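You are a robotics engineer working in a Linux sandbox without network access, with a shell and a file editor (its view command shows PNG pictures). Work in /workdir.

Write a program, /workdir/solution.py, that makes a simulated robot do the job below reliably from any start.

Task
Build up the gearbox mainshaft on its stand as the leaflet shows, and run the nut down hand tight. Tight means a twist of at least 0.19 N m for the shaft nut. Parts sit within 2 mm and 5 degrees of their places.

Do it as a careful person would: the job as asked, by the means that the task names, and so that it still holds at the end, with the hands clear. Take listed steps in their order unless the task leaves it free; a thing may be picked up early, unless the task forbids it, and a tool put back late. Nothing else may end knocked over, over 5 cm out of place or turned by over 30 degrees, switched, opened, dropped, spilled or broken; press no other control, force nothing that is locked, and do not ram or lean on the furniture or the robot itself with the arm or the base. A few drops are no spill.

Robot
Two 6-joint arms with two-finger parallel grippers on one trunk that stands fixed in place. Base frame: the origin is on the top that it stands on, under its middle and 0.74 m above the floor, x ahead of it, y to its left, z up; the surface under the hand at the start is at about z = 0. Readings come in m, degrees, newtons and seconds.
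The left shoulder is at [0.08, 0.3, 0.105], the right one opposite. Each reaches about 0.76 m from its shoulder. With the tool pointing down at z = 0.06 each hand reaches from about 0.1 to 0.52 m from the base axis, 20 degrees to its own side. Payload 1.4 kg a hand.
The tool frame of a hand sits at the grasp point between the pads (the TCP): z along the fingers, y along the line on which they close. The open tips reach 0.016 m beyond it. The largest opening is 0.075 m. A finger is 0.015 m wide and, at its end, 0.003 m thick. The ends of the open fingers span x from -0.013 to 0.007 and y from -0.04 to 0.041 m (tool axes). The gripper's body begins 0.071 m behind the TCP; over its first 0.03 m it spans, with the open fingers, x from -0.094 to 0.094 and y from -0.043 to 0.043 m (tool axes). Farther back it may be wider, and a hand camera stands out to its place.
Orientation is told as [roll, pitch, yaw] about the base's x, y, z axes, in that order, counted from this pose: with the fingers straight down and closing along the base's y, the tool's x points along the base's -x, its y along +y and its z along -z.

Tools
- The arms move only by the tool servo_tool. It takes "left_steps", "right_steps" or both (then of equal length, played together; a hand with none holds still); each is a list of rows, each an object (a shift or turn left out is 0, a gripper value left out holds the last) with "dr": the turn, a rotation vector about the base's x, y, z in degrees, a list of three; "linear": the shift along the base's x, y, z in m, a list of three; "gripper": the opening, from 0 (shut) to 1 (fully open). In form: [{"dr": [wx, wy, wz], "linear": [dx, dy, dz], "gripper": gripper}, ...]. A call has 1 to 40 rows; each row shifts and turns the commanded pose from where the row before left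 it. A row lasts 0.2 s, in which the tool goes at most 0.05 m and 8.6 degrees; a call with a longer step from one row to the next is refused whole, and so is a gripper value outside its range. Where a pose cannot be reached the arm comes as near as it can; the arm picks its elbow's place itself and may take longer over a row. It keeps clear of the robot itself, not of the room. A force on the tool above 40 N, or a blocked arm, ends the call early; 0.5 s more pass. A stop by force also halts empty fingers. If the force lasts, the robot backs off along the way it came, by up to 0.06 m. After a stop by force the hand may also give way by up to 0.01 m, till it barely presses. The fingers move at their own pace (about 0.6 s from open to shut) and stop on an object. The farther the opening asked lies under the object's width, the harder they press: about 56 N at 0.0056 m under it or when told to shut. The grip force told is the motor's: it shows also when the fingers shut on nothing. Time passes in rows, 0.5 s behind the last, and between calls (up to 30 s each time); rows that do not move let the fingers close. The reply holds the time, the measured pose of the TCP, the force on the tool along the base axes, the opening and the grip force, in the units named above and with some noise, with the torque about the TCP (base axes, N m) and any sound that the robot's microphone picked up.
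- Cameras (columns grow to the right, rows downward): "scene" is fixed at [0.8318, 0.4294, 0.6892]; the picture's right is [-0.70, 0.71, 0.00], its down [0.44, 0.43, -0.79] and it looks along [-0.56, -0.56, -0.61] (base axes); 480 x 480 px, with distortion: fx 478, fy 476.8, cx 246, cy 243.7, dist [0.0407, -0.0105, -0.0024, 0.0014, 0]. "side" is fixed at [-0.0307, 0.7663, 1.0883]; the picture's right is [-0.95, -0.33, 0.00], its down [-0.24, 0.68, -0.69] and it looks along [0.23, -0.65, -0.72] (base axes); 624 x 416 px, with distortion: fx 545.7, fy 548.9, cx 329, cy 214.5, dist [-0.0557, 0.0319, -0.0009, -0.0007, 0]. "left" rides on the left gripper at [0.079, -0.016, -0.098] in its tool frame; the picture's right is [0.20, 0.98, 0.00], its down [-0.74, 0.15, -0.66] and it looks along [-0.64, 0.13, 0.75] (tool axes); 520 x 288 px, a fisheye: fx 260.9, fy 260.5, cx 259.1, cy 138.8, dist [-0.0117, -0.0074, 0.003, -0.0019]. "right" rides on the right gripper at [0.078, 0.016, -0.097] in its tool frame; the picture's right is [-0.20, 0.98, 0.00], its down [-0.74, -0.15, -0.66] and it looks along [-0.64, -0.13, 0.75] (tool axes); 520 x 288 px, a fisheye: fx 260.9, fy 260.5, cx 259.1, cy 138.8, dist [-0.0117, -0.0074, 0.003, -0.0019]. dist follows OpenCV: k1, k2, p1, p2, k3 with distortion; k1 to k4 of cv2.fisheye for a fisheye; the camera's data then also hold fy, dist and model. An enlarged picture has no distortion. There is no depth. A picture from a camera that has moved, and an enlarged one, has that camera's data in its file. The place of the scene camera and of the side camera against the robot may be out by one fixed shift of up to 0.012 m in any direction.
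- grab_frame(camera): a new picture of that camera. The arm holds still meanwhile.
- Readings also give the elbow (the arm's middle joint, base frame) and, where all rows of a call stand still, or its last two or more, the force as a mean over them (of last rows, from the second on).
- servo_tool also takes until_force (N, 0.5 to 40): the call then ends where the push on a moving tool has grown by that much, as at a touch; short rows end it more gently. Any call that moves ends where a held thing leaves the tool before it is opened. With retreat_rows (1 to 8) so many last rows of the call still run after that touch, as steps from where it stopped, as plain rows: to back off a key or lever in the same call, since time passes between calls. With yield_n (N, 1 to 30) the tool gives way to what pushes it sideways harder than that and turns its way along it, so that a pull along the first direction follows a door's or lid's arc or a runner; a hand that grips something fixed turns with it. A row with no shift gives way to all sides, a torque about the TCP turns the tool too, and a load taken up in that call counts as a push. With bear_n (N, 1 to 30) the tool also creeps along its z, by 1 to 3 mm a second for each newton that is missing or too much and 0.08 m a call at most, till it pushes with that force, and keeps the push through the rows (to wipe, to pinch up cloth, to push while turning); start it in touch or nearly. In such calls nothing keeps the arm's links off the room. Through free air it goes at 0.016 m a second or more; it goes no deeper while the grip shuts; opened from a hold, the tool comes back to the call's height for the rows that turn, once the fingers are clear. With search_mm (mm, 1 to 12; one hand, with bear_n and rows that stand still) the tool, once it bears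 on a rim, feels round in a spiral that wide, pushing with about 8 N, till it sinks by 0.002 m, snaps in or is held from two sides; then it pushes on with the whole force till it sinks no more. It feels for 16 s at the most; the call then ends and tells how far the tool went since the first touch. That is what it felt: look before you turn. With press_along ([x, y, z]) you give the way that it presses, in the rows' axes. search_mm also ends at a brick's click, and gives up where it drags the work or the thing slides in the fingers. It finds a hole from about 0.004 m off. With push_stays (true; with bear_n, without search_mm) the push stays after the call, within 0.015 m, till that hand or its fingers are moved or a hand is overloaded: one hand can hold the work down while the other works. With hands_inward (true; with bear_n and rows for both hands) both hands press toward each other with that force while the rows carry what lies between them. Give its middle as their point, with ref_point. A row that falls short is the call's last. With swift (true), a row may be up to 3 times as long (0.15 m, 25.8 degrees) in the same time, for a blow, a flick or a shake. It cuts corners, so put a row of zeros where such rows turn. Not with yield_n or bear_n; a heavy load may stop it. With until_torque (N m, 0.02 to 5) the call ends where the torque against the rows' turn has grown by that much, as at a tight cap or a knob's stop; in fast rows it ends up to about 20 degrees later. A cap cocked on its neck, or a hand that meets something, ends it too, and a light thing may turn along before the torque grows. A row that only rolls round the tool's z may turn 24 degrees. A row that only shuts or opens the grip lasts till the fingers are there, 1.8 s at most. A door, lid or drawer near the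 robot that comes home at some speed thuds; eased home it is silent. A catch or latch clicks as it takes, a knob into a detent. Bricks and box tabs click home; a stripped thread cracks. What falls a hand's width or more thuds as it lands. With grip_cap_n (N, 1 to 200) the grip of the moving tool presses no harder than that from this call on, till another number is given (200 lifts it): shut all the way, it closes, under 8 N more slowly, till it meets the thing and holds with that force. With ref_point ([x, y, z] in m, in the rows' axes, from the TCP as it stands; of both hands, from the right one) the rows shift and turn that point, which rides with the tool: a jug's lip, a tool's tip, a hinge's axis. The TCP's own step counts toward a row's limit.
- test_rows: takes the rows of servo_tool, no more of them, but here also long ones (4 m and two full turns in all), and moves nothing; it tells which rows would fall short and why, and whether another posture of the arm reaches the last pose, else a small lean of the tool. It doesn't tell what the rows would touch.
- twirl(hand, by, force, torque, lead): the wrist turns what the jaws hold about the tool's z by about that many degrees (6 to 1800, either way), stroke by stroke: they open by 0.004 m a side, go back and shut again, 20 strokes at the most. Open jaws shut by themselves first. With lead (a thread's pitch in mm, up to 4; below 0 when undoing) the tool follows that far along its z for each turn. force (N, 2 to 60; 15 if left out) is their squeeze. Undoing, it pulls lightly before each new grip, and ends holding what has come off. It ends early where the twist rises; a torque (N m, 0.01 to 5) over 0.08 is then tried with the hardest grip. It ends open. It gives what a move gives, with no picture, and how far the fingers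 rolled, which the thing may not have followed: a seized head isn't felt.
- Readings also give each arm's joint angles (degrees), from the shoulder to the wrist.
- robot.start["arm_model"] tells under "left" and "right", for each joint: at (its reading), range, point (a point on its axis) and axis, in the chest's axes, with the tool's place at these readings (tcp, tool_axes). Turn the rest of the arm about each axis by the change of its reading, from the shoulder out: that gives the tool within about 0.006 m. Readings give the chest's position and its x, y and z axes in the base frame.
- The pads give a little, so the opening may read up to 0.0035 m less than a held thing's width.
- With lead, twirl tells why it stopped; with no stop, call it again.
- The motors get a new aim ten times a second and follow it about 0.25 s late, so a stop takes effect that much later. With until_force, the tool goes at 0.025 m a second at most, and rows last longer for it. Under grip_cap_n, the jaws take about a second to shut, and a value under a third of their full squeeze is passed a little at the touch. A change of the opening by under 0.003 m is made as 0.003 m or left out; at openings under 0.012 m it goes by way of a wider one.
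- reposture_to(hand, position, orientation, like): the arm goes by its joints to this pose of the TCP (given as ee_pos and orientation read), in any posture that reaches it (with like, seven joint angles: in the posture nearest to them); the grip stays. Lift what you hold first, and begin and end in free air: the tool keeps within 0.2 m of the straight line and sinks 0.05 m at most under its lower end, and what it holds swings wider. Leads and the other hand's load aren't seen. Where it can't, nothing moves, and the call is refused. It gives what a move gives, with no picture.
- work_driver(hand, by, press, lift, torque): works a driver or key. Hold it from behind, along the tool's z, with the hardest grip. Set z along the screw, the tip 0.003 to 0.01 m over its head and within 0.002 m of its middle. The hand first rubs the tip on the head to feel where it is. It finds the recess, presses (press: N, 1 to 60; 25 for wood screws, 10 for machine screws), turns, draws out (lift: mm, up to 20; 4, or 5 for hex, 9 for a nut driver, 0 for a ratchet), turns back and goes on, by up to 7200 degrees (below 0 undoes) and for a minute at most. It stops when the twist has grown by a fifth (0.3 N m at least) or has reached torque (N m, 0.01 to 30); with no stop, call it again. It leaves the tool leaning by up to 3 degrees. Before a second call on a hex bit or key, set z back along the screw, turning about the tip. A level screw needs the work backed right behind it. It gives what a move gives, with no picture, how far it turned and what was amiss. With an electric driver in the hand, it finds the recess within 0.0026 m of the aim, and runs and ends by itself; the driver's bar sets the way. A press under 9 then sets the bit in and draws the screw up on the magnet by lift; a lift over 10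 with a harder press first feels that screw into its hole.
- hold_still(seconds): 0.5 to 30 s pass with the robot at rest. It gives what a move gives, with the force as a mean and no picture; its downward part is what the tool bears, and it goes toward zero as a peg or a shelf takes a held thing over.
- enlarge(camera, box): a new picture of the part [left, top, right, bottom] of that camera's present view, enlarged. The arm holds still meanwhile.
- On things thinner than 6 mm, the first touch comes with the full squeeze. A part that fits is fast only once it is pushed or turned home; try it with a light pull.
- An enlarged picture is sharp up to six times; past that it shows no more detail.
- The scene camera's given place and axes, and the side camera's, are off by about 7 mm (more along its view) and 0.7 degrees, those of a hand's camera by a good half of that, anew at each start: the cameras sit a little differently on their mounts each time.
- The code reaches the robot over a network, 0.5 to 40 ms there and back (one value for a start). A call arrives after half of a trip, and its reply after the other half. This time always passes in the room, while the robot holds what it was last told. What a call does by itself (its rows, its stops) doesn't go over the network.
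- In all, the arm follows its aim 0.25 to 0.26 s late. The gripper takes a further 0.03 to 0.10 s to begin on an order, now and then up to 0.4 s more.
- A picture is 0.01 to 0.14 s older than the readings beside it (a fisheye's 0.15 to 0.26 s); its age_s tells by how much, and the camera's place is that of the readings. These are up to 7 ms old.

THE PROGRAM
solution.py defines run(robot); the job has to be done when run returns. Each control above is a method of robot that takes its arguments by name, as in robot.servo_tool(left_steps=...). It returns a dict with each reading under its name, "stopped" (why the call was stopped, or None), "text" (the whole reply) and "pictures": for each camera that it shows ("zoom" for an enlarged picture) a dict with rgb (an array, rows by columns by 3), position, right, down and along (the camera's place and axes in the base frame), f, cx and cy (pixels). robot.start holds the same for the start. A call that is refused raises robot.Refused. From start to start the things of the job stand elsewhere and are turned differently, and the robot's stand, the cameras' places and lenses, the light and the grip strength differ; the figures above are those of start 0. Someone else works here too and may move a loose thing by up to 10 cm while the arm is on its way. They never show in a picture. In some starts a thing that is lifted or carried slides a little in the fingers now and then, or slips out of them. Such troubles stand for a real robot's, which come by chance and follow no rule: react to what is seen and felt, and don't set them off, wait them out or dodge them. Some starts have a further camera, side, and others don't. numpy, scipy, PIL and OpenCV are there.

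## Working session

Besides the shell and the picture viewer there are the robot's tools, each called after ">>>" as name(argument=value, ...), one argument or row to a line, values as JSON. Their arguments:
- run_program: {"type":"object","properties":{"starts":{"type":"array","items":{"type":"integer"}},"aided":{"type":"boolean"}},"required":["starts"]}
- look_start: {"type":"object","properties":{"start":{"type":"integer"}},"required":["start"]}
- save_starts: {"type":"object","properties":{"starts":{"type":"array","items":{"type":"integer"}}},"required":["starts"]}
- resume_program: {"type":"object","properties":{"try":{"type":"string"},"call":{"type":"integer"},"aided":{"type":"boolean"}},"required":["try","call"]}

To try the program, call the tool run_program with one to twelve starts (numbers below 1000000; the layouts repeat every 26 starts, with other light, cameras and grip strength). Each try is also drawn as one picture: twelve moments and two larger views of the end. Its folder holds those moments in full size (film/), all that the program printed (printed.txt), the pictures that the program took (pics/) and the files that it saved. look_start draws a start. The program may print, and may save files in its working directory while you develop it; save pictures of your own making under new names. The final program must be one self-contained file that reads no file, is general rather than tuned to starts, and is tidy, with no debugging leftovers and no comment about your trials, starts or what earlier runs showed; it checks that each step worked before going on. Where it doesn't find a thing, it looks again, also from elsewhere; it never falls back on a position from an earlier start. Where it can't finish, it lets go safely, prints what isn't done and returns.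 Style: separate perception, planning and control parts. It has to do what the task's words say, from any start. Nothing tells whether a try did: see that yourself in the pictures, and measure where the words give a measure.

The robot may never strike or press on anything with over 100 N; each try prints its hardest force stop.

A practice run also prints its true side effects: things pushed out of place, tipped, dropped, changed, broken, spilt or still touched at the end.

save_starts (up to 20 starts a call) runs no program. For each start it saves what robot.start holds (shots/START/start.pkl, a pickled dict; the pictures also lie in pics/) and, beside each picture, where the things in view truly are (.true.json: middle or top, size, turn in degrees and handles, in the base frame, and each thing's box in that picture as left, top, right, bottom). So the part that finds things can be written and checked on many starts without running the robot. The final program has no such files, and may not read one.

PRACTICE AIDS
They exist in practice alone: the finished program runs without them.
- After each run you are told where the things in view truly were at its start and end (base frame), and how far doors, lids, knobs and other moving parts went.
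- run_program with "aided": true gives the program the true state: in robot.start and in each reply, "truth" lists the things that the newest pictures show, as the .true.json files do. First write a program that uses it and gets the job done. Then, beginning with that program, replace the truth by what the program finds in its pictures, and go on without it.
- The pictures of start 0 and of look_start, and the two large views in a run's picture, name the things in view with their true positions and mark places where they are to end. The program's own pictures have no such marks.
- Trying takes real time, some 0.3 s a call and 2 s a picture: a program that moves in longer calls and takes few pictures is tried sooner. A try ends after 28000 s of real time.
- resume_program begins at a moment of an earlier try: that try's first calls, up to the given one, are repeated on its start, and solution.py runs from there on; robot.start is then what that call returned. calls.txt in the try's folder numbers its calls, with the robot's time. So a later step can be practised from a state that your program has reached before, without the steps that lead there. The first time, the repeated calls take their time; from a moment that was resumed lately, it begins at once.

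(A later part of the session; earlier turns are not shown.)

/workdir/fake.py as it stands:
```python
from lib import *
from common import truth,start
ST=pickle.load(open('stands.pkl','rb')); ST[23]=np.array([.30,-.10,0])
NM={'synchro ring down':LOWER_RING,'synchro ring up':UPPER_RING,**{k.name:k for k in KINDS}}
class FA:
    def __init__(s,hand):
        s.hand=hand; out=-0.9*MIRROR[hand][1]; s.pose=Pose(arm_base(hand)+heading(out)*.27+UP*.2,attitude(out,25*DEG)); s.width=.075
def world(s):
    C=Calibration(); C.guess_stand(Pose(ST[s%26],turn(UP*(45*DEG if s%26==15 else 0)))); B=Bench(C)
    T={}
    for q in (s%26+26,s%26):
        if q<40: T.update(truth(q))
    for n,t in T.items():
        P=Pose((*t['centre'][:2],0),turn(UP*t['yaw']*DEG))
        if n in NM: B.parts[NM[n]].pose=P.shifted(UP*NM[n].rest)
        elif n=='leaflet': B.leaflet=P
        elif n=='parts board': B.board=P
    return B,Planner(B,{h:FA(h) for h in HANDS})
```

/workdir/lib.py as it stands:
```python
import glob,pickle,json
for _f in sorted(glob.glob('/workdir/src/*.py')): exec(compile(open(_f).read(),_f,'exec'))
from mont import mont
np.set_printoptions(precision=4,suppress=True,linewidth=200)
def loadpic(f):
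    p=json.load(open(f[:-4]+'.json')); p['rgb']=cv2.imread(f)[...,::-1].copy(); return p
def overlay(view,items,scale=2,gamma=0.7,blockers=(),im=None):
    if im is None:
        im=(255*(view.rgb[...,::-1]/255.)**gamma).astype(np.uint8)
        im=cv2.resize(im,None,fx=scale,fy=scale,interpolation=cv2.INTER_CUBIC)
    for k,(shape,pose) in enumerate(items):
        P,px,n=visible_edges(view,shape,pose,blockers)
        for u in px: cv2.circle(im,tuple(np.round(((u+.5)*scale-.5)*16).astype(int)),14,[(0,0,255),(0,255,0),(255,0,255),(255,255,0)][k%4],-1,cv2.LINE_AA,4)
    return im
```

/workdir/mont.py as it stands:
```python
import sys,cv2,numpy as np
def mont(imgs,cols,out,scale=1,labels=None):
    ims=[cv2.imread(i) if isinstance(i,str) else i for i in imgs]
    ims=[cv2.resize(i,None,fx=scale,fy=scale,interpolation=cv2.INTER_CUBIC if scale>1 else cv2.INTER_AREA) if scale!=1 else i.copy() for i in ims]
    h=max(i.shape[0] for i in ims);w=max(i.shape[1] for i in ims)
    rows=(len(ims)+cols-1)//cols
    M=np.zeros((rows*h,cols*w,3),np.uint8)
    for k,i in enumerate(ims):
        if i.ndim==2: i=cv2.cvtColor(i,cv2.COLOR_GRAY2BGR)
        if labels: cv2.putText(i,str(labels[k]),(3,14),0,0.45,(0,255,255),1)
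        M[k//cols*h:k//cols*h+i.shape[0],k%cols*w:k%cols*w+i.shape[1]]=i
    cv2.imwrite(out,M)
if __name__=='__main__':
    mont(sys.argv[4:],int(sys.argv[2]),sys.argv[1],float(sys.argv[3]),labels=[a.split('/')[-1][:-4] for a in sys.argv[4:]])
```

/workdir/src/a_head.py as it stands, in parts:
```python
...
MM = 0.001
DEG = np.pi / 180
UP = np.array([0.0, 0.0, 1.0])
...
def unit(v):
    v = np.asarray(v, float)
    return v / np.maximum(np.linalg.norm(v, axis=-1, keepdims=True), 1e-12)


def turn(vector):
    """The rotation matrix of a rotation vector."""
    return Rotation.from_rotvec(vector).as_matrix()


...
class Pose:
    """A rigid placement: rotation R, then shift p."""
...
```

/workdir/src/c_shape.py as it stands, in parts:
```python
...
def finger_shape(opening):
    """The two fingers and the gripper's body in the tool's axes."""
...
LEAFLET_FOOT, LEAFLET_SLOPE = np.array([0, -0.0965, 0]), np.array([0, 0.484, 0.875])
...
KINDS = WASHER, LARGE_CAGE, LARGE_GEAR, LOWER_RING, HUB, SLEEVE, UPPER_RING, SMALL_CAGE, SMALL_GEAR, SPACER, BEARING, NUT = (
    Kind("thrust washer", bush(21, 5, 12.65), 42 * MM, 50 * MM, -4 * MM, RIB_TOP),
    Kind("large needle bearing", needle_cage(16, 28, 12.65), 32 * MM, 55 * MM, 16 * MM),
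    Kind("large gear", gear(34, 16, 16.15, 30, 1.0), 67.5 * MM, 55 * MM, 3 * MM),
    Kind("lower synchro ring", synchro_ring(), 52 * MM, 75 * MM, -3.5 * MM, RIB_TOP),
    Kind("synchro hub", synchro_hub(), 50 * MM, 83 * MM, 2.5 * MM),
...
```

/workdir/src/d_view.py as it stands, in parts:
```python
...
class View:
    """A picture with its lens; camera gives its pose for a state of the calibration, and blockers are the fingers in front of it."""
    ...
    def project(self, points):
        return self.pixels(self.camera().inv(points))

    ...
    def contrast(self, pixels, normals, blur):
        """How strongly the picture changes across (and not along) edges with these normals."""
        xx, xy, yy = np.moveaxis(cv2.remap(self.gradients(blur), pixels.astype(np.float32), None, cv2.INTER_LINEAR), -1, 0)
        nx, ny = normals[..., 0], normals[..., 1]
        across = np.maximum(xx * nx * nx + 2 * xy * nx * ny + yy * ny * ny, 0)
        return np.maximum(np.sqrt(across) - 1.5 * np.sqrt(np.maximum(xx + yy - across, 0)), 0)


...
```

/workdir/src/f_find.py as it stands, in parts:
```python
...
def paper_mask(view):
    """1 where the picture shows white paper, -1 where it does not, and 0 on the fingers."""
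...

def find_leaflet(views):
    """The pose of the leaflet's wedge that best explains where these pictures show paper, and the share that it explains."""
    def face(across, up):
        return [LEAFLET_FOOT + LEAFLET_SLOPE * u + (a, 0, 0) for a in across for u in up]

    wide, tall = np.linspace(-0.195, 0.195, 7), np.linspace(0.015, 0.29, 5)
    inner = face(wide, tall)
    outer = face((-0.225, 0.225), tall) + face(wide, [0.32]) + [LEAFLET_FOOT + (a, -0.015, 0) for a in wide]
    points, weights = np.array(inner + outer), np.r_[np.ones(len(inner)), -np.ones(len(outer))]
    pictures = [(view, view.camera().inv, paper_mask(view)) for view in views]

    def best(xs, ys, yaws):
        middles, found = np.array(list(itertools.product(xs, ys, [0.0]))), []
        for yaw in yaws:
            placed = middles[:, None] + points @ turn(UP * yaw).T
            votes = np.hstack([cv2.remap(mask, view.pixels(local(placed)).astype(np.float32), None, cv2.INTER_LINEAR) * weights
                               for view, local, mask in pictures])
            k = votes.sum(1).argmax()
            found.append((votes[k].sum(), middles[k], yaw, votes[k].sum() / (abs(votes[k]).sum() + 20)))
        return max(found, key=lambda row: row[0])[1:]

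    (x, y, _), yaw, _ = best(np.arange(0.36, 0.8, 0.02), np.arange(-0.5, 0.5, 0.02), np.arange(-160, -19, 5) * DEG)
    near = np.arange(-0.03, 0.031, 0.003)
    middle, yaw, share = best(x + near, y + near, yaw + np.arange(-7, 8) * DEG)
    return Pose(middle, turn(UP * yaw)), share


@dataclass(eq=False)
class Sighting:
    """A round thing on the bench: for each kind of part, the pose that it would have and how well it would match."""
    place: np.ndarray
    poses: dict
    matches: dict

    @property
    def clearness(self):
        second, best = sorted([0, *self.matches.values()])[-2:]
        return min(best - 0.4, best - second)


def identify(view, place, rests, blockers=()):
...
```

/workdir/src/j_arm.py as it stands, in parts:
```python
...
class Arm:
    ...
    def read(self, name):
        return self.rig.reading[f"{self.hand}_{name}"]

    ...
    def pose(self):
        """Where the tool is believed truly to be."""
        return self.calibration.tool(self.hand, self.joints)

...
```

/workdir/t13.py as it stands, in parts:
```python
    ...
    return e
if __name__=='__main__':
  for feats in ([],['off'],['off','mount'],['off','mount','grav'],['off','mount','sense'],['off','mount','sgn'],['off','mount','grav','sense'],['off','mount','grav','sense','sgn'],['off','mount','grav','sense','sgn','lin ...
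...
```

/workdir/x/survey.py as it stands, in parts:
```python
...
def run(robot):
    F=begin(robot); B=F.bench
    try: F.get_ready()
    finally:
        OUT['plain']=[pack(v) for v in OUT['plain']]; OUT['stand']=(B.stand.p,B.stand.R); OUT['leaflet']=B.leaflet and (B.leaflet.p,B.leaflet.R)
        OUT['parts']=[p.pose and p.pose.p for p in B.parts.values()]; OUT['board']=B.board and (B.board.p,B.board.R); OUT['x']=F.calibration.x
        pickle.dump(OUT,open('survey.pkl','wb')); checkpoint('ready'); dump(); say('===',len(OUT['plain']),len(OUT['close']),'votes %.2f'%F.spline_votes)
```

>>> run_program(
  starts=[15,23,0],
)

```text
start 15: the program ran to its end; ended at 157 s after 169 calls; force stops 0; side effects: none; picture: runs/023_start15/film.png
truly, at the start (base frame, m): thrust washer middle [0.519, 0.408, 0.019], turned -166.0 degrees; large needle bearing middle [0.264, 0.08, 0.014], turned -105.0 degrees; large gear middle [0.659, 0.266, 0.014], turned 98.0 degrees; synchro ring middle [0.437, 0.387, 0.02], turned -166.0 degrees; synchro hub middle [0.468, 0.215, 0.008], turned -99.0 degrees; selector sleeve middle [0.538, 0.141, 0.012], turned 162.0 degrees; synchro ring middle [0.354, 0.366, 0.02], turned -166.0 degrees; small needle bearing middle [0.233, 0.278, 0.013], turned -131.0 degrees; small gear middle [0.13, 0.042, 0.013], turned -123.0 degrees; spacer middle [0.075, -0.072, 0.006], turned 118.0 degrees; ball bearing middle [0.319, -0.036, 0.007], turned -123.0 degrees; shaft nut middle [0.562, 0.495, 0.008], turned 37.0 degrees; parts board middle [0.437, 0.387, 0.008], turned -166.0 degrees; leaflet middle [0.562, -0.085, 0.133], turned -129.0 degrees
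truly, at the end (base frame, m): thrust washer middle [0.519, 0.408, 0.019], turned -166.0 degrees; large needle bearing middle [0.264, 0.08, 0.014], turned -105.0 degrees; large gear middle [0.659, 0.266, 0.014], turned 98.0 degrees; synchro ring middle [0.437, 0.387, 0.02], turned -166.0 degrees; synchro hub middle [0.468, 0.215, 0.008], turned -99.0 degrees; selector sleeve middle [0.538, 0.141, 0.012], turned 162.0 degrees; synchro ring middle [0.354, 0.366, 0.02], turned -166.0 degrees; small needle bearing middle [0.233, 0.278, 0.013], turned -131.0 degrees; small gear middle [0.13, 0.042, 0.013], turned -123.0 degrees; spacer middle [0.075, -0.072, 0.006], turned 118.0 degrees; ball bearing middle [0.319, -0.036, 0.007], turned -123.0 degrees; shaft nut middle [0.562, 0.495, 0.008], turned 37.0 degrees
  157s #169 === 34 27 votes 0.99

start 23: the program ran to its end; ended at 115 s after 102 calls; force stops 0; side effects: none; picture: runs/023_start23/film.png
truly, at the start (base frame, m): thrust washer middle [0.237, 0.336, 0.019], turned -91.0 degrees; large needle bearing middle [0.119, -0.087, 0.014], turned -78.0 degrees; large gear middle [0.359, 0.128, 0.014], turned 18.0 degrees; synchro ring middle [0.236, 0.251, 0.02], turned -91.0 degrees; synchro hub middle [0.394, -0.088, 0.008], turned 79.0 degrees; selector sleeve middle [0.053, 0.101, 0.012], turned -32.0 degrees; synchro ring middle [0.234, 0.166, 0.02], turned -91.0 degrees; small needle bearing middle [0.192, 0.005, 0.013], turned -123.0 degrees; small gear middle [0.272, -0.223, 0.013], turned -124.0 degrees; spacer middle [0.324, -0.347, 0.006], turned 178.0 degrees; ball bearing middle [0.376, -0.178, 0.007], turned -85.0 degrees; shaft nut middle [0.32, 0.367, 0.008], turned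 -80.0 degrees; parts board middle [0.236, 0.251, 0.008], turned -91.0 degrees; leaflet middle [0.592, 0.105, 0.133], turned -78.0 degrees
truly, at the end (base frame, m): thrust washer middle [0.237, 0.336, 0.019], turned -91.0 degrees; large needle bearing middle [0.119, -0.087, 0.014], turned -78.0 degrees; large gear middle [0.359, 0.128, 0.014], turned 18.0 degrees; synchro ring middle [0.236, 0.251, 0.02], turned -91.0 degrees; synchro hub middle [0.394, -0.088, 0.008], turned 79.0 degrees; selector sleeve middle [0.053, 0.101, 0.012], turned -32.0 degrees; synchro ring middle [0.234, 0.166, 0.02], turned -91.0 degrees; small needle bearing middle [0.192, 0.005, 0.013], turned -123.0 degrees; small gear middle [0.272, -0.223, 0.013], turned -124.0 degrees; spacer middle [0.324, -0.347, 0.006], turned 178.0 degrees; ball bearing middle [0.376, -0.178, 0.007], turned -85.0 degrees; shaft nut middle [0.32, 0.367, 0.008], turned -80.0 degrees; parts board middle [0.236, 0.251, 0.008], turned -91.0 degrees; leaflet middle [0.592, 0.105, 0.133], turned -78.0 degrees
  113s #102 === 14 14 votes 0.96

start 0: the program ran to its end; ended at 189 s after 172 calls; force stops 0; side effects: none; picture: runs/023_start0/film.png
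truly, at the start (base frame, m): thrust washer middle [0.238, 0.092, 0.019], turned -89.0 degrees; large needle bearing middle [0.383, -0.3, 0.014], turned 83.0 degrees; large gear middle [0.467, 0.248, 0.014], turned 52.0 degrees; synchro ring middle [0.24, 0.007, 0.02], turned -89.0 degrees; synchro hub middle [0.148, -0.418, 0.008], turned 106.0 degrees; selector sleeve middle [0.389, 0.028, 0.012], turned 173.0 degrees; synchro ring middle [0.242, -0.078, 0.02], turned -89.0 degrees; small needle bearing middle [0.417, -0.136, 0.013], turned -39.0 degrees; small gear middle [0.402, -0.405, 0.013], turned -116.0 degrees; spacer middle [0.258, -0.319, 0.006], turned -91.0 degrees; ball bearing middle [0.167, -0.312, 0.007], turned 134.0 degrees; shaft nut middle [0.121, 0.077, 0.008], turned -107.0 degrees; leaflet middle [0.61, -0.203, 0.133], turned -100.0 degrees; parts board middle [0.24, 0.007, 0.008], turned -89.0 degrees
truly, at the end (base frame, m): thrust washer middle [0.238, 0.092, 0.019], turned -89.0 degrees; large needle bearing middle [0.383, -0.3, 0.014], turned 83.0 degrees; large gear middle [0.467, 0.248, 0.014], turned 52.0 degrees; synchro ring middle [0.24, 0.007, 0.02], turned -89.0 degrees; synchro hub middle [0.148, -0.418, 0.008], turned 106.0 degrees; selector sleeve middle [0.389, 0.028, 0.012], turned 173.0 degrees; synchro ring middle [0.242, -0.078, 0.02], turned -89.0 degrees; small needle bearing middle [0.417, -0.136, 0.013], turned -39.0 degrees; small gear middle [0.402, -0.405, 0.013], turned -116.0 degrees; spacer middle [0.258, -0.319, 0.006], turned -91.0 degrees; ball bearing middle [0.167, -0.312, 0.007], turned 134.0 degrees; shaft nut middle [0.121, 0.077, 0.008], turned -107.0 degrees
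  189s #172 === 34 21 votes 0.66
```

```bash
cd /workdir && cat > sv.py <<'E'
from lib import *
from fake import world
import sys
def unpack(d):
    v=View({**d,'rgb':cv2.imdecode(d['rgb'],1)},(lambda P:lambda x=None:P)(Pose(*d['cam'])),[(finger_shape(d['fing'][0]),Pose(*d['fing'][1:]))]); v.hand=d['hand']; v.d=d; return v
def load(run):
    D=pickle.load(open(f'/workdir/runs/{run}/survey.pkl','rb')); return D,world(int(run.split('start')[1]))[0]
def report(run,verbose=False):
    D,B=load(run); L=D['leaflet'] and Pose(*D['leaflet']); st=Pose(*D['stand'])
    err=np.array([(p-B.parts[k].pose.p)[:2]/MM if p is not None else (99,99) for p,k in zip(D['parts'],KINDS)])
    print(run,'stand',st.p[:2].round(3),round(st.yaw/DEG),'leaf',L and B.leaflet and (((L.p-B.leaflet.p)/MM)[:2].round(),round((L.yaw-B.leaflet.yaw)/DEG)),'err',np.hypot(*err.T).round().astype(int),len(D['plain']),len(D['close']))
    for c in D['close']:
        true=min(KINDS,key=lambda k:np.linalg.norm(B.parts[k].pose.p[:2]-c['place'][:2])); d=np.linalg.norm(B.parts[true].pose.p[:2]-c['place'][:2])
        m=np.array(c['m']); i=KINDS.index(true); o=m.copy(); o[i]=0
        if verbose or m[i]-o.max()<.08 or m[i]<.48: print('   #%d'%c['n'],c['hand'],'%.2f'%np.linalg.norm(c['place']-c['cam'][0]),true.name.ljust(21),'%3.0f'%(d/MM),'%.2f'%m[i],KINDS[o.argmax()].name,'%.2f'%o.max())
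if __name__=='__main__':
    for r in sys.argv[1:]: report(r.split('/')[-1])
E
python3 sv.py runs/023_*; grep -v visit runs/023_start15/trace.txt | head -30
```

```text
023_start0 stand [ 0.303 -0.2  ] 1 leaf (array([16.,  6.]), 1) err [3 4 7 3 3 6 1 4 1 2 2 6] 34 21
   #59 right 0.32 large needle bearing    8 0.48 spacer 0.26
   #61 right 0.39 small needle bearing   34 0.10 large needle bearing 0.07
   #66 right 0.26 large needle bearing    5 0.38 small needle bearing 0.21
   #78 left 0.56 large gear            373 0.04 large needle bearing 0.10
   #84 right 0.21 synchro hub             2 0.39 ball bearing 0.25
   #88 right 0.22 synchro hub             4 0.40 ball bearing 0.25
   #99 right 0.24 synchro hub             1 0.42 thrust washer 0.24
   #117 right 0.24 synchro hub             4 0.42 ball bearing 0.28
   #121 right 0.27 synchro hub             4 0.41 ball bearing 0.28
   #127 left 0.55 synchro hub             7 0.36 ball bearing 0.26
023_start15 stand [0.355 0.142] -45 leaf (array([58., 59.]), -1) err [ 5  2 10  4  5  8  3  3  8  9  4  5] 34 27
   #54 left 0.32 synchro hub            13 0.44 small needle bearing 0.24
   #62 left 0.20 small needle bearing    5 0.46 large needle bearing 0.13
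   #63 left 0.28 synchro hub            13 0.40 ball bearing 0.29
   #70 left 0.27 synchro hub           123 0.03 shaft nut 0.18
   #76 left 0.32 synchro hub             4 0.43 ball bearing 0.28
   #80 left 0.40 synchro hub             7 0.39 thrust washer 0.18
   #84 left 0.41 synchro hub             9 0.41 ball bearing 0.23
   #88 left 0.41 synchro hub             5 0.39 ball bearing 0.20
   #89 left 0.33 synchro hub           122 0.00 spacer 0.13
   #93 left 0.42 synchro hub             6 0.40 ball bearing 0.21
   #94 left 0.34 synchro hub           123 0.03 shaft nut 0.09
   #98 left 0.45 synchro hub             3 0.41 ball bearing 0.25
   #104 right 0.51 synchro hub            17 0.35 ball bearing 0.24
   #105 right 0.28 ball bearing          165 0.14 small needle bearing 0.20
   #109 right 0.51 synchro hub            13 0.36 ball bearing 0.26
   #113 right 0.52 synchro hub             8 0.29 ball bearing 0.23
023_start23 stand [ 0.301 -0.002] 0 leaf (array([25.,  4.]), -8) err [3 5 3 3 3 1 2 2 4 4 2 3] 14 14
   #68 right 0.58 small needle bearing   85 0.15 large needle bearing 0.14
   #84 left 0.41 small needle bearing   45 0.12 spacer 0.09
   12s #18 find_stand left True n=1 0.70 763 [357.1 144.6   0. ]
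   17s #24 find_stand right True n=1 0.60 649 [355.  140.9   0. ]
  157s #169 === 34 27 votes 0.99
```

```bash
cd /workdir && cat > t35.py <<'E'
from sv import *
def quad(v,L,col,im):
    c=[LEAFLET_FOOT+LEAFLET_SLOPE*u+(a,0,0) for a,u in((-.21,0),(.21,0),(.21,.305),(-.21,.305),(-.21,0))]
    P=np.vstack([np.linspace(a,b,12) for a,b in zip(c,c[1:])]); cv2.polylines(im,[(v.project(L(P))*16).astype(np.int32)],False,col,1,cv2.LINE_AA,4)
ims=[]
for run in sys.argv[1:]:
    D,B=load(run); vs=[unpack(d) for d in D['plain'][:4]]
    for v in vs:
        im=np.ascontiguousarray(v.rgb[...,::-1]); m=paper_mask(v); im[m>0,1]//=2
        quad(v,Pose(*D['leaflet']),(0,0,255),im); quad(v,B.leaflet,(0,255,0),im); ims.append(im[::-1,::-1].copy())
mont(ims,4,'v/a.png',.9)
E
python3 t35.py 023_start0 023_start15 023_start23
```

```text
(no output)
```

View /workdir/v/a.png

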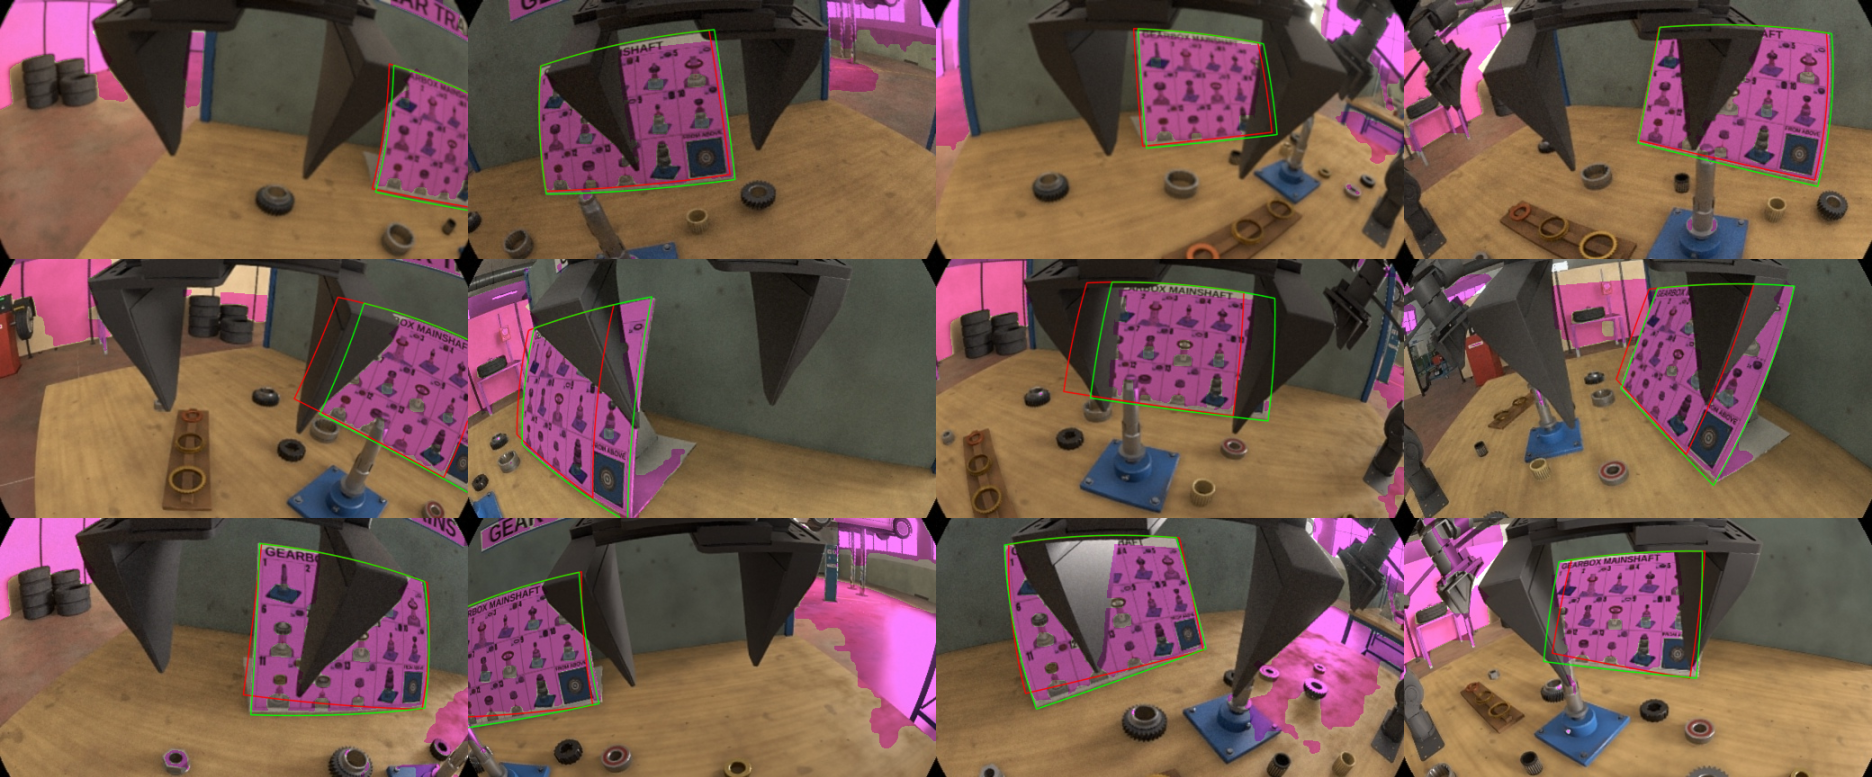

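```bash
cd /workdir && python3 - <<'E'
s=open('src/f_find.py').read()
a=s.index('def find_leaflet'); b=s.index('@dataclass(eq=False)\nclass Sighting')
s=s[:a]+'''def find_leaflet(views):
    """The pose of the leaflet's wedge that best explains the paper and the edges in these pictures, and the share of paper that it explains."""
    def face(across, up):
        return np.array([LEAFLET_FOOT + LEAFLET_SLOPE * u + (a, 0, 0) for a in across for u in up])

    def best(score, xs, ys, yaws):
        middles = np.array(list(itertools.product(xs, ys, [0.0])))
        scores = np.array([score(middles[:, None], turn(UP * yaw)) for yaw in yaws])
        k, j = np.unravel_index(scores.argmax(), scores.shape)
        return Pose(middles[j], turn(UP * yaws[k]))

    wide, tall = np.linspace(-0.195, 0.195, 9), np.linspace(0.02, 0.29, 6)
    inner = np.array([point for point in face(wide, tall) if point[0] < 0.1 or point[2] > 0.1])
    outer = np.vstack([face((-0.225, 0.225), tall), face(wide, [0.32]), face(wide, [0]) - (0, 0.015, 0)])
    points, signs = np.vstack([inner, outer]), np.r_[np.ones(len(inner)), -np.ones(len(outer))]
    pictures = [(view, view.camera().inv, paper_mask(view)) for view in views]

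    def votes(middles, R):
        return np.hstack([cv2.remap(mask, view.pixels(local(middles + points @ R.T)).astype(np.float32), None, cv2.INTER_LINEAR) * signs
                          for view, local, mask in pictures])

    rough = best(lambda *pose: votes(*pose).sum(1), np.arange(0.36, 0.8, 0.02), np.arange(-0.5, 0.5, 0.02), np.arange(-160, -19, 5) * DEG)
    rim = np.vstack([face(wide, (0, 0.305)), face((-0.21, 0.21), tall)])
    along = np.array([(1, 0, 0)] * 2 * len(wide) + [LEAFLET_SLOPE] * 2 * len(tall))
    normals = [unit((view.project(rough(rim + 1e-3 * along)) - view.project(rough(rim)))[:, ::-1] * (1, -1)) for view in views]

    def edges(middles, R):
        total = 0.5 * votes(middles, R).sum(1)
        for (view, local, mask), normal in zip(pictures, normals):
            pixels = view.pixels(local(middles + rim @ R.T)).astype(np.float32)
            c = view.contrast(pixels, normal, 1.6) * (cv2.remap(abs(mask), pixels, None, cv2.INTER_NEAREST) > 0)
            total += (2 * c / (c + 4)).sum(1)
        return total

    near = np.arange(-0.04, 0.041, 0.004)
    pose = best(edges, rough.p[0] + near, rough.p[1] + near, rough.yaw + np.arange(-10, 11) * DEG)
    cast = votes(pose.p[None, None], pose.R)
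    return pose, cast.sum() / (abs(cast).sum() + 20)


'''+s[b:]
s=s.replace("min(best - 0.4, best - second)","min(best - 0.26, best - second)")
open('src/f_find.py','w').write(s)
E
cat > t36.py <<'E'
from sv import *
import time
for run in sys.argv[1:]:
    run=run.split('/')[-1]; D,B=load(run); vs=[unpack(d) for d in D['plain'] if d['n']<(D['close'][0]['n'] if D['close'] else 999)][:-1]; t=time.time(); L,sh=find_leaflet(vs)
    print(run,len(vs),B.leaflet and (((L.p-B.leaflet.p)/MM)[:2].round(),round((L.yaw-B.leaflet.yaw)/DEG)),'%.2f %.1fs'%(sh,time.time()-t))
E
python3 t36.py runs/023_*
```

```text
Traceback (most recent call last):
  File "/workdir/t36.py", line 4, in <module>
    run=run.split('/')[-1]; D,B=load(run); vs=[unpack(d) for d in D['plain'] if d['n']<(D['close'][0]['n'] if D['close'] else 999)][:-1]; t=time.time(); L,sh=find_leaflet(vs)
                                                                                                                                                              ~~~~~~~~~~~~^^^^
  File "/workdir/src/f_find.py", line 103, in find_leaflet
    rough = best(lambda *pose: votes(*pose).sum(1), np.arange(0.36, 0.8, 0.02), np.arange(-0.5, 0.5, 0.02), np.arange(-160, -19, 5) * DEG)
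  File "/workdir/src/f_find.py", line 89, in best
    scores = np.array([score(middles[:, None], turn(UP * yaw)) for yaw in yaws])
                       ~~~~~^^^^^^^^^^^^^^^^^^^^^^^^^^^^^^^^^^
  File "/workdir/src/f_find.py", line 103, in <lambda>
    rough = best(lambda *pose: votes(*pose).sum(1), np.arange(0.36, 0.8, 0.02), np.arange(-0.5, 0.5, 0.02), np.arange(-160, -19, 5) * DEG)
                               ~~~~~^^^^^^^
  File "/workdir/src/f_find.py", line 100, in votes
    return np.hstack([cv2.remap(mask, view.pixels(local(middles + points @ R.T)).astype(np.float32), None, cv2.INTER_LINEAR) * signs
           ~~~~~~~~~^^^^^^^^^^^^^^^^^^^^^^^^^^^^^^^^^^^^^^^^^^^^^^^^^^^^^^^^^^^^^^^^^^^^^^^^^^^^^^^^^^^^^^^^^^^^^^^^^^^^^^^^^^^^^^^^
ValueError: need at least one array to concatenate
```

```bash
cd /workdir && sed -i "s/vs=\[unpack(d) for d in D\['plain'\] if .*\]\[:-1\];/vs=[unpack(d) for d in D['plain'][:4]];/" t36.py && python3 t36.py runs/023_*
```

```text
023_start0 4 (array([6., 3.]), 1) 0.82 1.4s
023_start15 4 (array([ 2., -3.]), 1) 0.82 1.2s
023_start23 4 (array([4., 3.]), 0) 0.78 1.2s
```

```bash
cd /workdir && for r in 017 018 019 020; do echo "--- $r"; sed -n '/^def run/,$p' runs/${r}_start1/solution.py | cut -c1-220 | head -n -1 | head -30 | { [ $r = 018 ] && cat || cat >/dev/null; }; cut -c1-170 runs/${r}_start1/trace.txt | grep -v "settle\|stand 0\|grip" | head -32; done
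```

```text
--- 017
  649s #708 ===== shaft nut ('left', 0, 25, np.float64(0.8))
  658s #714 loose_part shaft nut 0.66 d=[4.7 0.6 1.4] tilt [-0.1 -0.4]
  661s #716 line [ 2.5  0.6 -0.4] mm [-0.2 -0.3 -0.4] deg F[-1.8 -1.2 -0.3]
  661s #717 loose_part shaft nut 0.66 d=[-1.1  1.4  0.2] tilt [-0.1 -0.1]
  666s #723 line [ 2.3  0.7 -0.8] mm [-0.1 -0.4 -0.1] deg F[0.7 1.6 2.6]
--- 018
def run_(self,*a,**k):
    r=_run(self,*a,**k); LOG[-1]['aim']=self.aim; LOG[-1]['by']=sys._getframe(1).f_code.co_name; return r
Arm.run=run_
import sys
def _enc(o):
    if isinstance(o,Pose): return ('Pose',o.p,o.R)
    if isinstance(o,Kind): return ('Kind',KINDS.index(o))
    if isinstance(o,Part): return ('Part',KINDS.index(o.kind))
    if isinstance(o,dict): return {k:_enc(v) for k,v in o.items()}
    return o
def _dec(o,F):
    if isinstance(o,tuple) and len(o) and isinstance(o[0],str): return Pose(*o[1:]) if o[0]=='Pose' else KINDS[o[1]] if o[0]=='Kind' else F.bench.parts[KINDS[o[1]]]
    if isinstance(o,dict): return {k:_dec(v,F) for k,v in o.items()}
    return o
_SKIP=('rig','calibration','arms','eyes','bench','planner','parts','stack','lenses')
def _objs(F): return [F,F.calibration,F.eyes,F.bench,*F.arms.values(),*F.bench.parts.values()]
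def checkpoint(tag):
    F=DBG['f']
    CPS[DBG['n']]=pickle.dumps(dict(tag=tag,n=DBG['n'],objs=[_enc({k:v for k,v in vars(o).items() if k not in _SKIP}) for o in _objs(F)],pics=DBG['pics']))
def begin(robot):
    DBG['pics']={k:{**{a:b for a,b in p.items() if a!='rgb'},'shape':p['rgb'].shape} for k,p in robot.start['pictures'].items()}
    F=DBG['f']=Fitter(robot); return F
def restore(robot):
    import base64,zlib
    st=pickle.loads(zlib.decompress(base64.b64decode(CP)))
    robot.start['pictures']={k:{**p,'rgb':np.zeros(p['shape'],np.uint8)} for k,p in st['pics'].items()}
    F=begin(robot); DBG['n']=st['n']
    for o,d in zip(_objs(F),st['objs']): vars(o).update(_dec(d,F))
    for p in F.bench.parts.values():
        if p.fitted: F.bench.fit(p)
  649s #708 ===== shaft nut ('left', 0, 25, np.float64(0.8))
  658s #714 loose_part shaft nut 0.67 d=[5.  0.4 1.3] tilt [-0.2 -0.4]
  661s #716 line [ 2.8 -0.2  0. ] mm [-0.3 -0.4 -0.4] deg F[-1.8 -0.5 -0.3]
  661s #717 loose_part shaft nut 0.65 d=[-1.6  1.3 -0.1] tilt [-0.1 -0.1]
  667s #724 line [ 2.4 -0.1 -0.9] mm [-0.1 -0.5  0.3] deg F[-0.7 -0.4  1.7]
  675s #733 line [ 0.2 -0.2  2.4] mm [-0.   0.2 -0. ] deg F[-0.2  0.7 -2.5]
  675s #734 held_part 0.64 [0.3 0.1 0.1] mm [-0.2  0.1 -0.1] deg
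  679s #737 held_part 0.63 [-0.1 -0.   0.1] mm [ 0.  -0.1  0.1] deg
  681s #739 line [ 0.1 -0.4 -3. ] mm [0.1 0.1 0. ] deg F[ 1.8 -2.6  2.2]
  685s #744 line [-1.2  1.3  4.1] mm [-0.1 -0.1  0. ] deg F[ 1.9 -1.6  5.4]
  685s #744 lower to 154.0 short 4.1
  685s #745 held_part 0.63 [-0.5  0.1 -0.4] mm [-0.1  0.1  0.2] deg
--- 019
  685s #745 held_part 0.63 [-0.5  0.1 -0.5] mm [-0.1  0.1  0.2] deg
  687s #747 turn -52 lag 0.3 h 159.8 off [-0.2  0.8] F [-2.1  2.8 -1.7] T [-0.7  0.6  0.7] 
  689s #749 turn -72 lag 0.4 h 159.5 off [0.1 1. ] F [-2.3  2.4 -2.1] T [0.3 0.  0.8] 
  691s #751 turn -92 lag -0.2 h 159.0 off [0.1 1.3] F [-4.4  3.2 -1.1] T [ 0.6 -1.8  0.3] 
  692s #753 bear 0N [0.2 1.1 0.5] mm [ 1.2 -0.6 -0.2] deg F[ 1.8 -1.8  0.5] T[ 0.1 -0.1  0. ]
  701s #757 === 60 nut 0.58 [  0.   -0.  159.3] mm [ 0.  -0.3 -0. ] deg yaw 8
  712s #769 turn 9 lag 0.9 h 160.5 off [-1.3  0.2] F [ 1.5 -2.   4.4] T [-3.   0.1  1.2] 
  714s #771 turn -11 lag 0.2 h 160.5 off [-1.   0.8] F [ 2.1 -3.4  6.7] T [0.8 1.1 0.8] 
  716s #773 turn -31 lag 0.7 h 160.5 off [-0.6  1.4] F [ 1.3 -0.8  3.2] T [-0.9  0.2  0.9] 
  718s #775 turn -51 lag 0.3 h 160.6 off [-0.1  2.3] F [-3.6  2.1 -0.7] T [ 0.6 -0.4  0.9] 
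  720s #777 turn -71 lag 0.4 h 160.5 off [0.5 2.5] F [-2.5  2.9  1.3] T [ 0.8 -0.8  0.7] 
  722s #779 turn -91 lag 0.1 h 159.9 off [0.8 2.8] F [-3.1  3.4  0.8] T [ 0.2 -1.5  1.1] 
  723s #781 bear 0N [0.7 2.6 0.4] mm [ 1.1 -0.6 -0.3] deg F[ 0.2 -0.8  2.5] T[ 0.  -0.2  0. ]
  732s #785 === 180 nut 0.58 [  0.2   0.  158.7] mm [ 0.1 -0.3  0. ] deg yaw 8
  742s #796 turn 9 lag 0.9 h 158.2 off [-1.7  0.2] F [ 2.1 -1.4  4.7] T [-3.  -0.5  1.4] 
  744s #798 turn -11 lag 0.4 h 158.2 off [-1.1  1. ] F [ 1.7 -2.8  6.2] T [1.  0.1 0.9] 
  746s #800 turn -31 lag 0.6 h 158.3 off [-0.9  1.8] F [ 1.5 -1.6  4.1] T [ 0.1 -0.3  0.8] 
  748s #802 turn -51 lag 0.5 h 158.4 off [-0.7  2.3] F [-3.4  0.9 -0.6] T [-0.2 -1.3  1.1] 
  750s #804 turn -71 lag 0.4 h 158.1 off [0.  2.8] F [-4.   2.8 -0.2] T [-1.3 -3.6  0.9] 
  752s #806 turn -91 lag 0.3 h 157.9 off [0.7 3.2] F [-4.1  3.6 -1.3] T [-1.9 -2.9  0.4] 
  753s #808 bear 0N [0.4 2.8 0.5] mm [ 1.2 -0.5 -0.5] deg F[-2.1  3.  -0.8] T[-0.1 -0.3 -0. ]
  762s #812 === 300 nut 0.53 [  0.1   0.  158.2] mm [ 0.2 -0.3 -0. ] deg yaw 8
  771s #821 turn 8 lag 0.4 h 158.0 off [-0.5 -0. ] F [ 2.4 -2.6  3.7] T [-1.3 -1.   0.7] 
  773s #823 turn -12 lag 0.3 h 158.1 off [-0.6  0.4] F [ 1.4 -1.5  5.4] T [-0.5 -0.8  1.1] 
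  775s #825 turn -32 lag 0.5 h 157.8 off [-0.2  1.2] F [ 0.1 -0.2  2.5] T [-0.5 -0.4  0.8] 
  777s #827 turn -52 lag 0.5 h 158.0 off [-0.   1.7] F [-2.3  1.4  0.4] T [0. 0. 1.] 
  779s #829 turn -72 lag 0.4 h 157.8 off [0.3 2.3] F [-2.   2.4 -0.3] T [ 0.9 -0.7  1.1] 
  781s #831 turn -92 lag 0.4 h 157.5 off [0.7 2.8] F [-3.2  3.3  0.4] T [ 0.8 -1.5  0.7] 
  782s #833 bear 0N [0.8 2.8 0.9] mm [ 1.3 -0.8 -0.3] deg F[-1.5  1.2  0.4] T[-0.  -0.2  0.1]
  791s #837 === 419 nut 0.56 [  0.2  -0.  157.7] mm [ 0.  -0.3 -0. ] deg yaw 8
  796s #842 turn 9 lag 0.5 h 155.4 off [ 0.3 -0. ] F [ 1.9 -2.2  4.6] T [-0.4 -0.2  1.2] 
  798s #844 turn -11 lag 0.3 h 155.4 off [0.2 0.1] F [ 0.8 -2.4  4.9] T [-0.9 -0.6  0.9] 
--- 020
  844s #884 === 0 nut 0.55 [  0.2  -0.  156.8] mm [-0.  -0.4  0. ] deg yaw 8.2
  852s #887 turn -111 lag 0.5 F [-3.7  3.5  0.2] T [ 0.4 -0.2  0.5] w 33.4 
  853s #889 bear 0N [-0.5  1.7  1.1] mm [ 0.5 -0.1 -0.3] deg F[ 0.6 -0.5  1.3] T[ 0.1  0.  -0. ]
  859s #893 === 119 nut 0.55 [  0.1  -0.  156.3] mm [ 0.1 -0.3  0. ] deg yaw 8.6
  869s #899 turn -112 lag 1.0 F [-2.3  1.7 -1.1] T [1.7 1.2 0.6] w 33.4 
  870s #901 bear 0N [0.1 1.9 0.1] mm [ 0.7 -0.3 -0.1] deg F[ 0.8 -0.3  1.4] T[ 0.1  0.  -0. ]
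  877s #905 === 238 nut 0.52 [ -0.   -0.  155.9] mm [ 0.1 -0.3 -0. ] deg yaw 9.7
  885s #909 turn -111 lag 1.0 F [-3.2  2.6 -0.2] T [1.1 0.1 0.6] w 33.4 
  887s #911 bear 0N [-0.3  1.3  0.3] mm [ 0.5  0.  -0.3] deg F[ 0.2 -0.1  0.7] T[ 0.  0. -0.]
  893s #915 === 357 nut 0.52 [  0.1  -0.  155.3] mm [ 0.1 -0.3 -0. ] deg yaw 10.4
  906s #926 turn -111 lag 0.8 F [-3.1  3.6 -0.2] T [0.3 0.2 0.9] w 33.4 
  908s #928 bear 0N [0.  2.2 1.5] mm [ 0.5 -0.2 -0.1] deg F[-0.9  1.9  0.2] T[-0.   0.  -0.1]
  914s #932 === 477 nut 0.54 [ -0.1  -0.1 154.9] mm [ 0.1 -0.3 -0. ] deg yaw 11.3
  922s #936 turn -111 lag 0.7 F [-3.8  3.5 -0.1] T [-0.1 -0.9  0.8] w 33.4 
  924s #938 bear 0N [-0.2  1.7  0.2] mm [ 0.7 -0.2 -0.2] deg F[-1.4  0.5  0.6] T[-0.1 -0.1  0. ]
  930s #942 === 596 nut 0.55 [ -0.1  -0.1 154.4] mm [ 0.1 -0.2  0. ] deg yaw 12.2
  941s #950 turn -111 lag 0.8 F [-2.6  3.7 -0.1] T [ 1.1 -1.2  0.3] w 33.4 
  942s #952 bear 0N [ 0.5  2.4 -1.5] mm [ 1.3 -0.2 -0.3] deg F[-1.6  0.8 -0.8] T[ 0.1 -0.1 -0. ]
  949s #956 === 715 nut 0.55 [ -0.2  -0.1 154. ] mm [-0.  -0.3  0. ] deg yaw 13.3
  958s #961 turn -111 lag 0.7 F [-3.2  3.5  0.1] T [0.9 0.2 1.1] w 33.4 
  960s #963 bear 0N [0.1 1.6 0.3] mm [ 0.4 -0.2 -0.1] deg F[-0.2 -0.4  0.1] T[ 0.   0.1 -0. ]
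  966s #967 === 835 nut 0.55 [ -0.   -0.  153.4] mm [ 0.  -0.4 -0. ] deg yaw 14.4
  976s #973 turn -111 lag 0.5 F [-3.9  4.3 -0.7] T [-1.1 -3.   0.4] w 33.4 
  977s #975 bear 0N [-0.2  3.2  0.5] mm [ 1.  -0.1 -0.4] deg F[ 0.2  0.2 -0.5] T[ 0.  -0.1 -0. ]
  983s #979 === 954 nut 0.57 [ -0.1  -0.1 152.9] mm [-0.1 -0.3 -0. ] deg yaw 15.3
  995s #988 turn -111 lag 0.5 F [-3.8  3.  -1.2] T [ 0.7 -2.1  0.9] w 33.1 
  996s #990 bear 0N [ 1.   2.9 -2.3] mm [ 1.6 -0.3 -0.2] deg F[-1.   1.6 -2.2] T[ 0.  -0.4 -0. ]
 1003s #994 === 1074 nut 0.58 [ -0.1  -0.1 152.4] mm [-0.1 -0.3 -0. ] deg yaw 16.8
 1012s #999 turn -111 lag 0.3 F [-3.8  4.2 -0.9] T [ 0.3 -2.7  0.6] w 33.1 
 1013s #1001 bear 0N [-0.2  1.5 -0.4] mm [ 1.  -0.1 -0.3] deg F[-0.6 -0.4  0.6] T[-0.1 -0.4 -0. ]
 1019s #1005 === 1193 nut 0.56 [ -0.1  -0.1 152. ] mm [-0.1 -0.3  0. ] deg yaw 18.1
 1024s #1010 turn 3 lag 0.4 F [ 1.1 -2.2  4.3] T [-1.1 -0.8  0.7] w 33.1 
```

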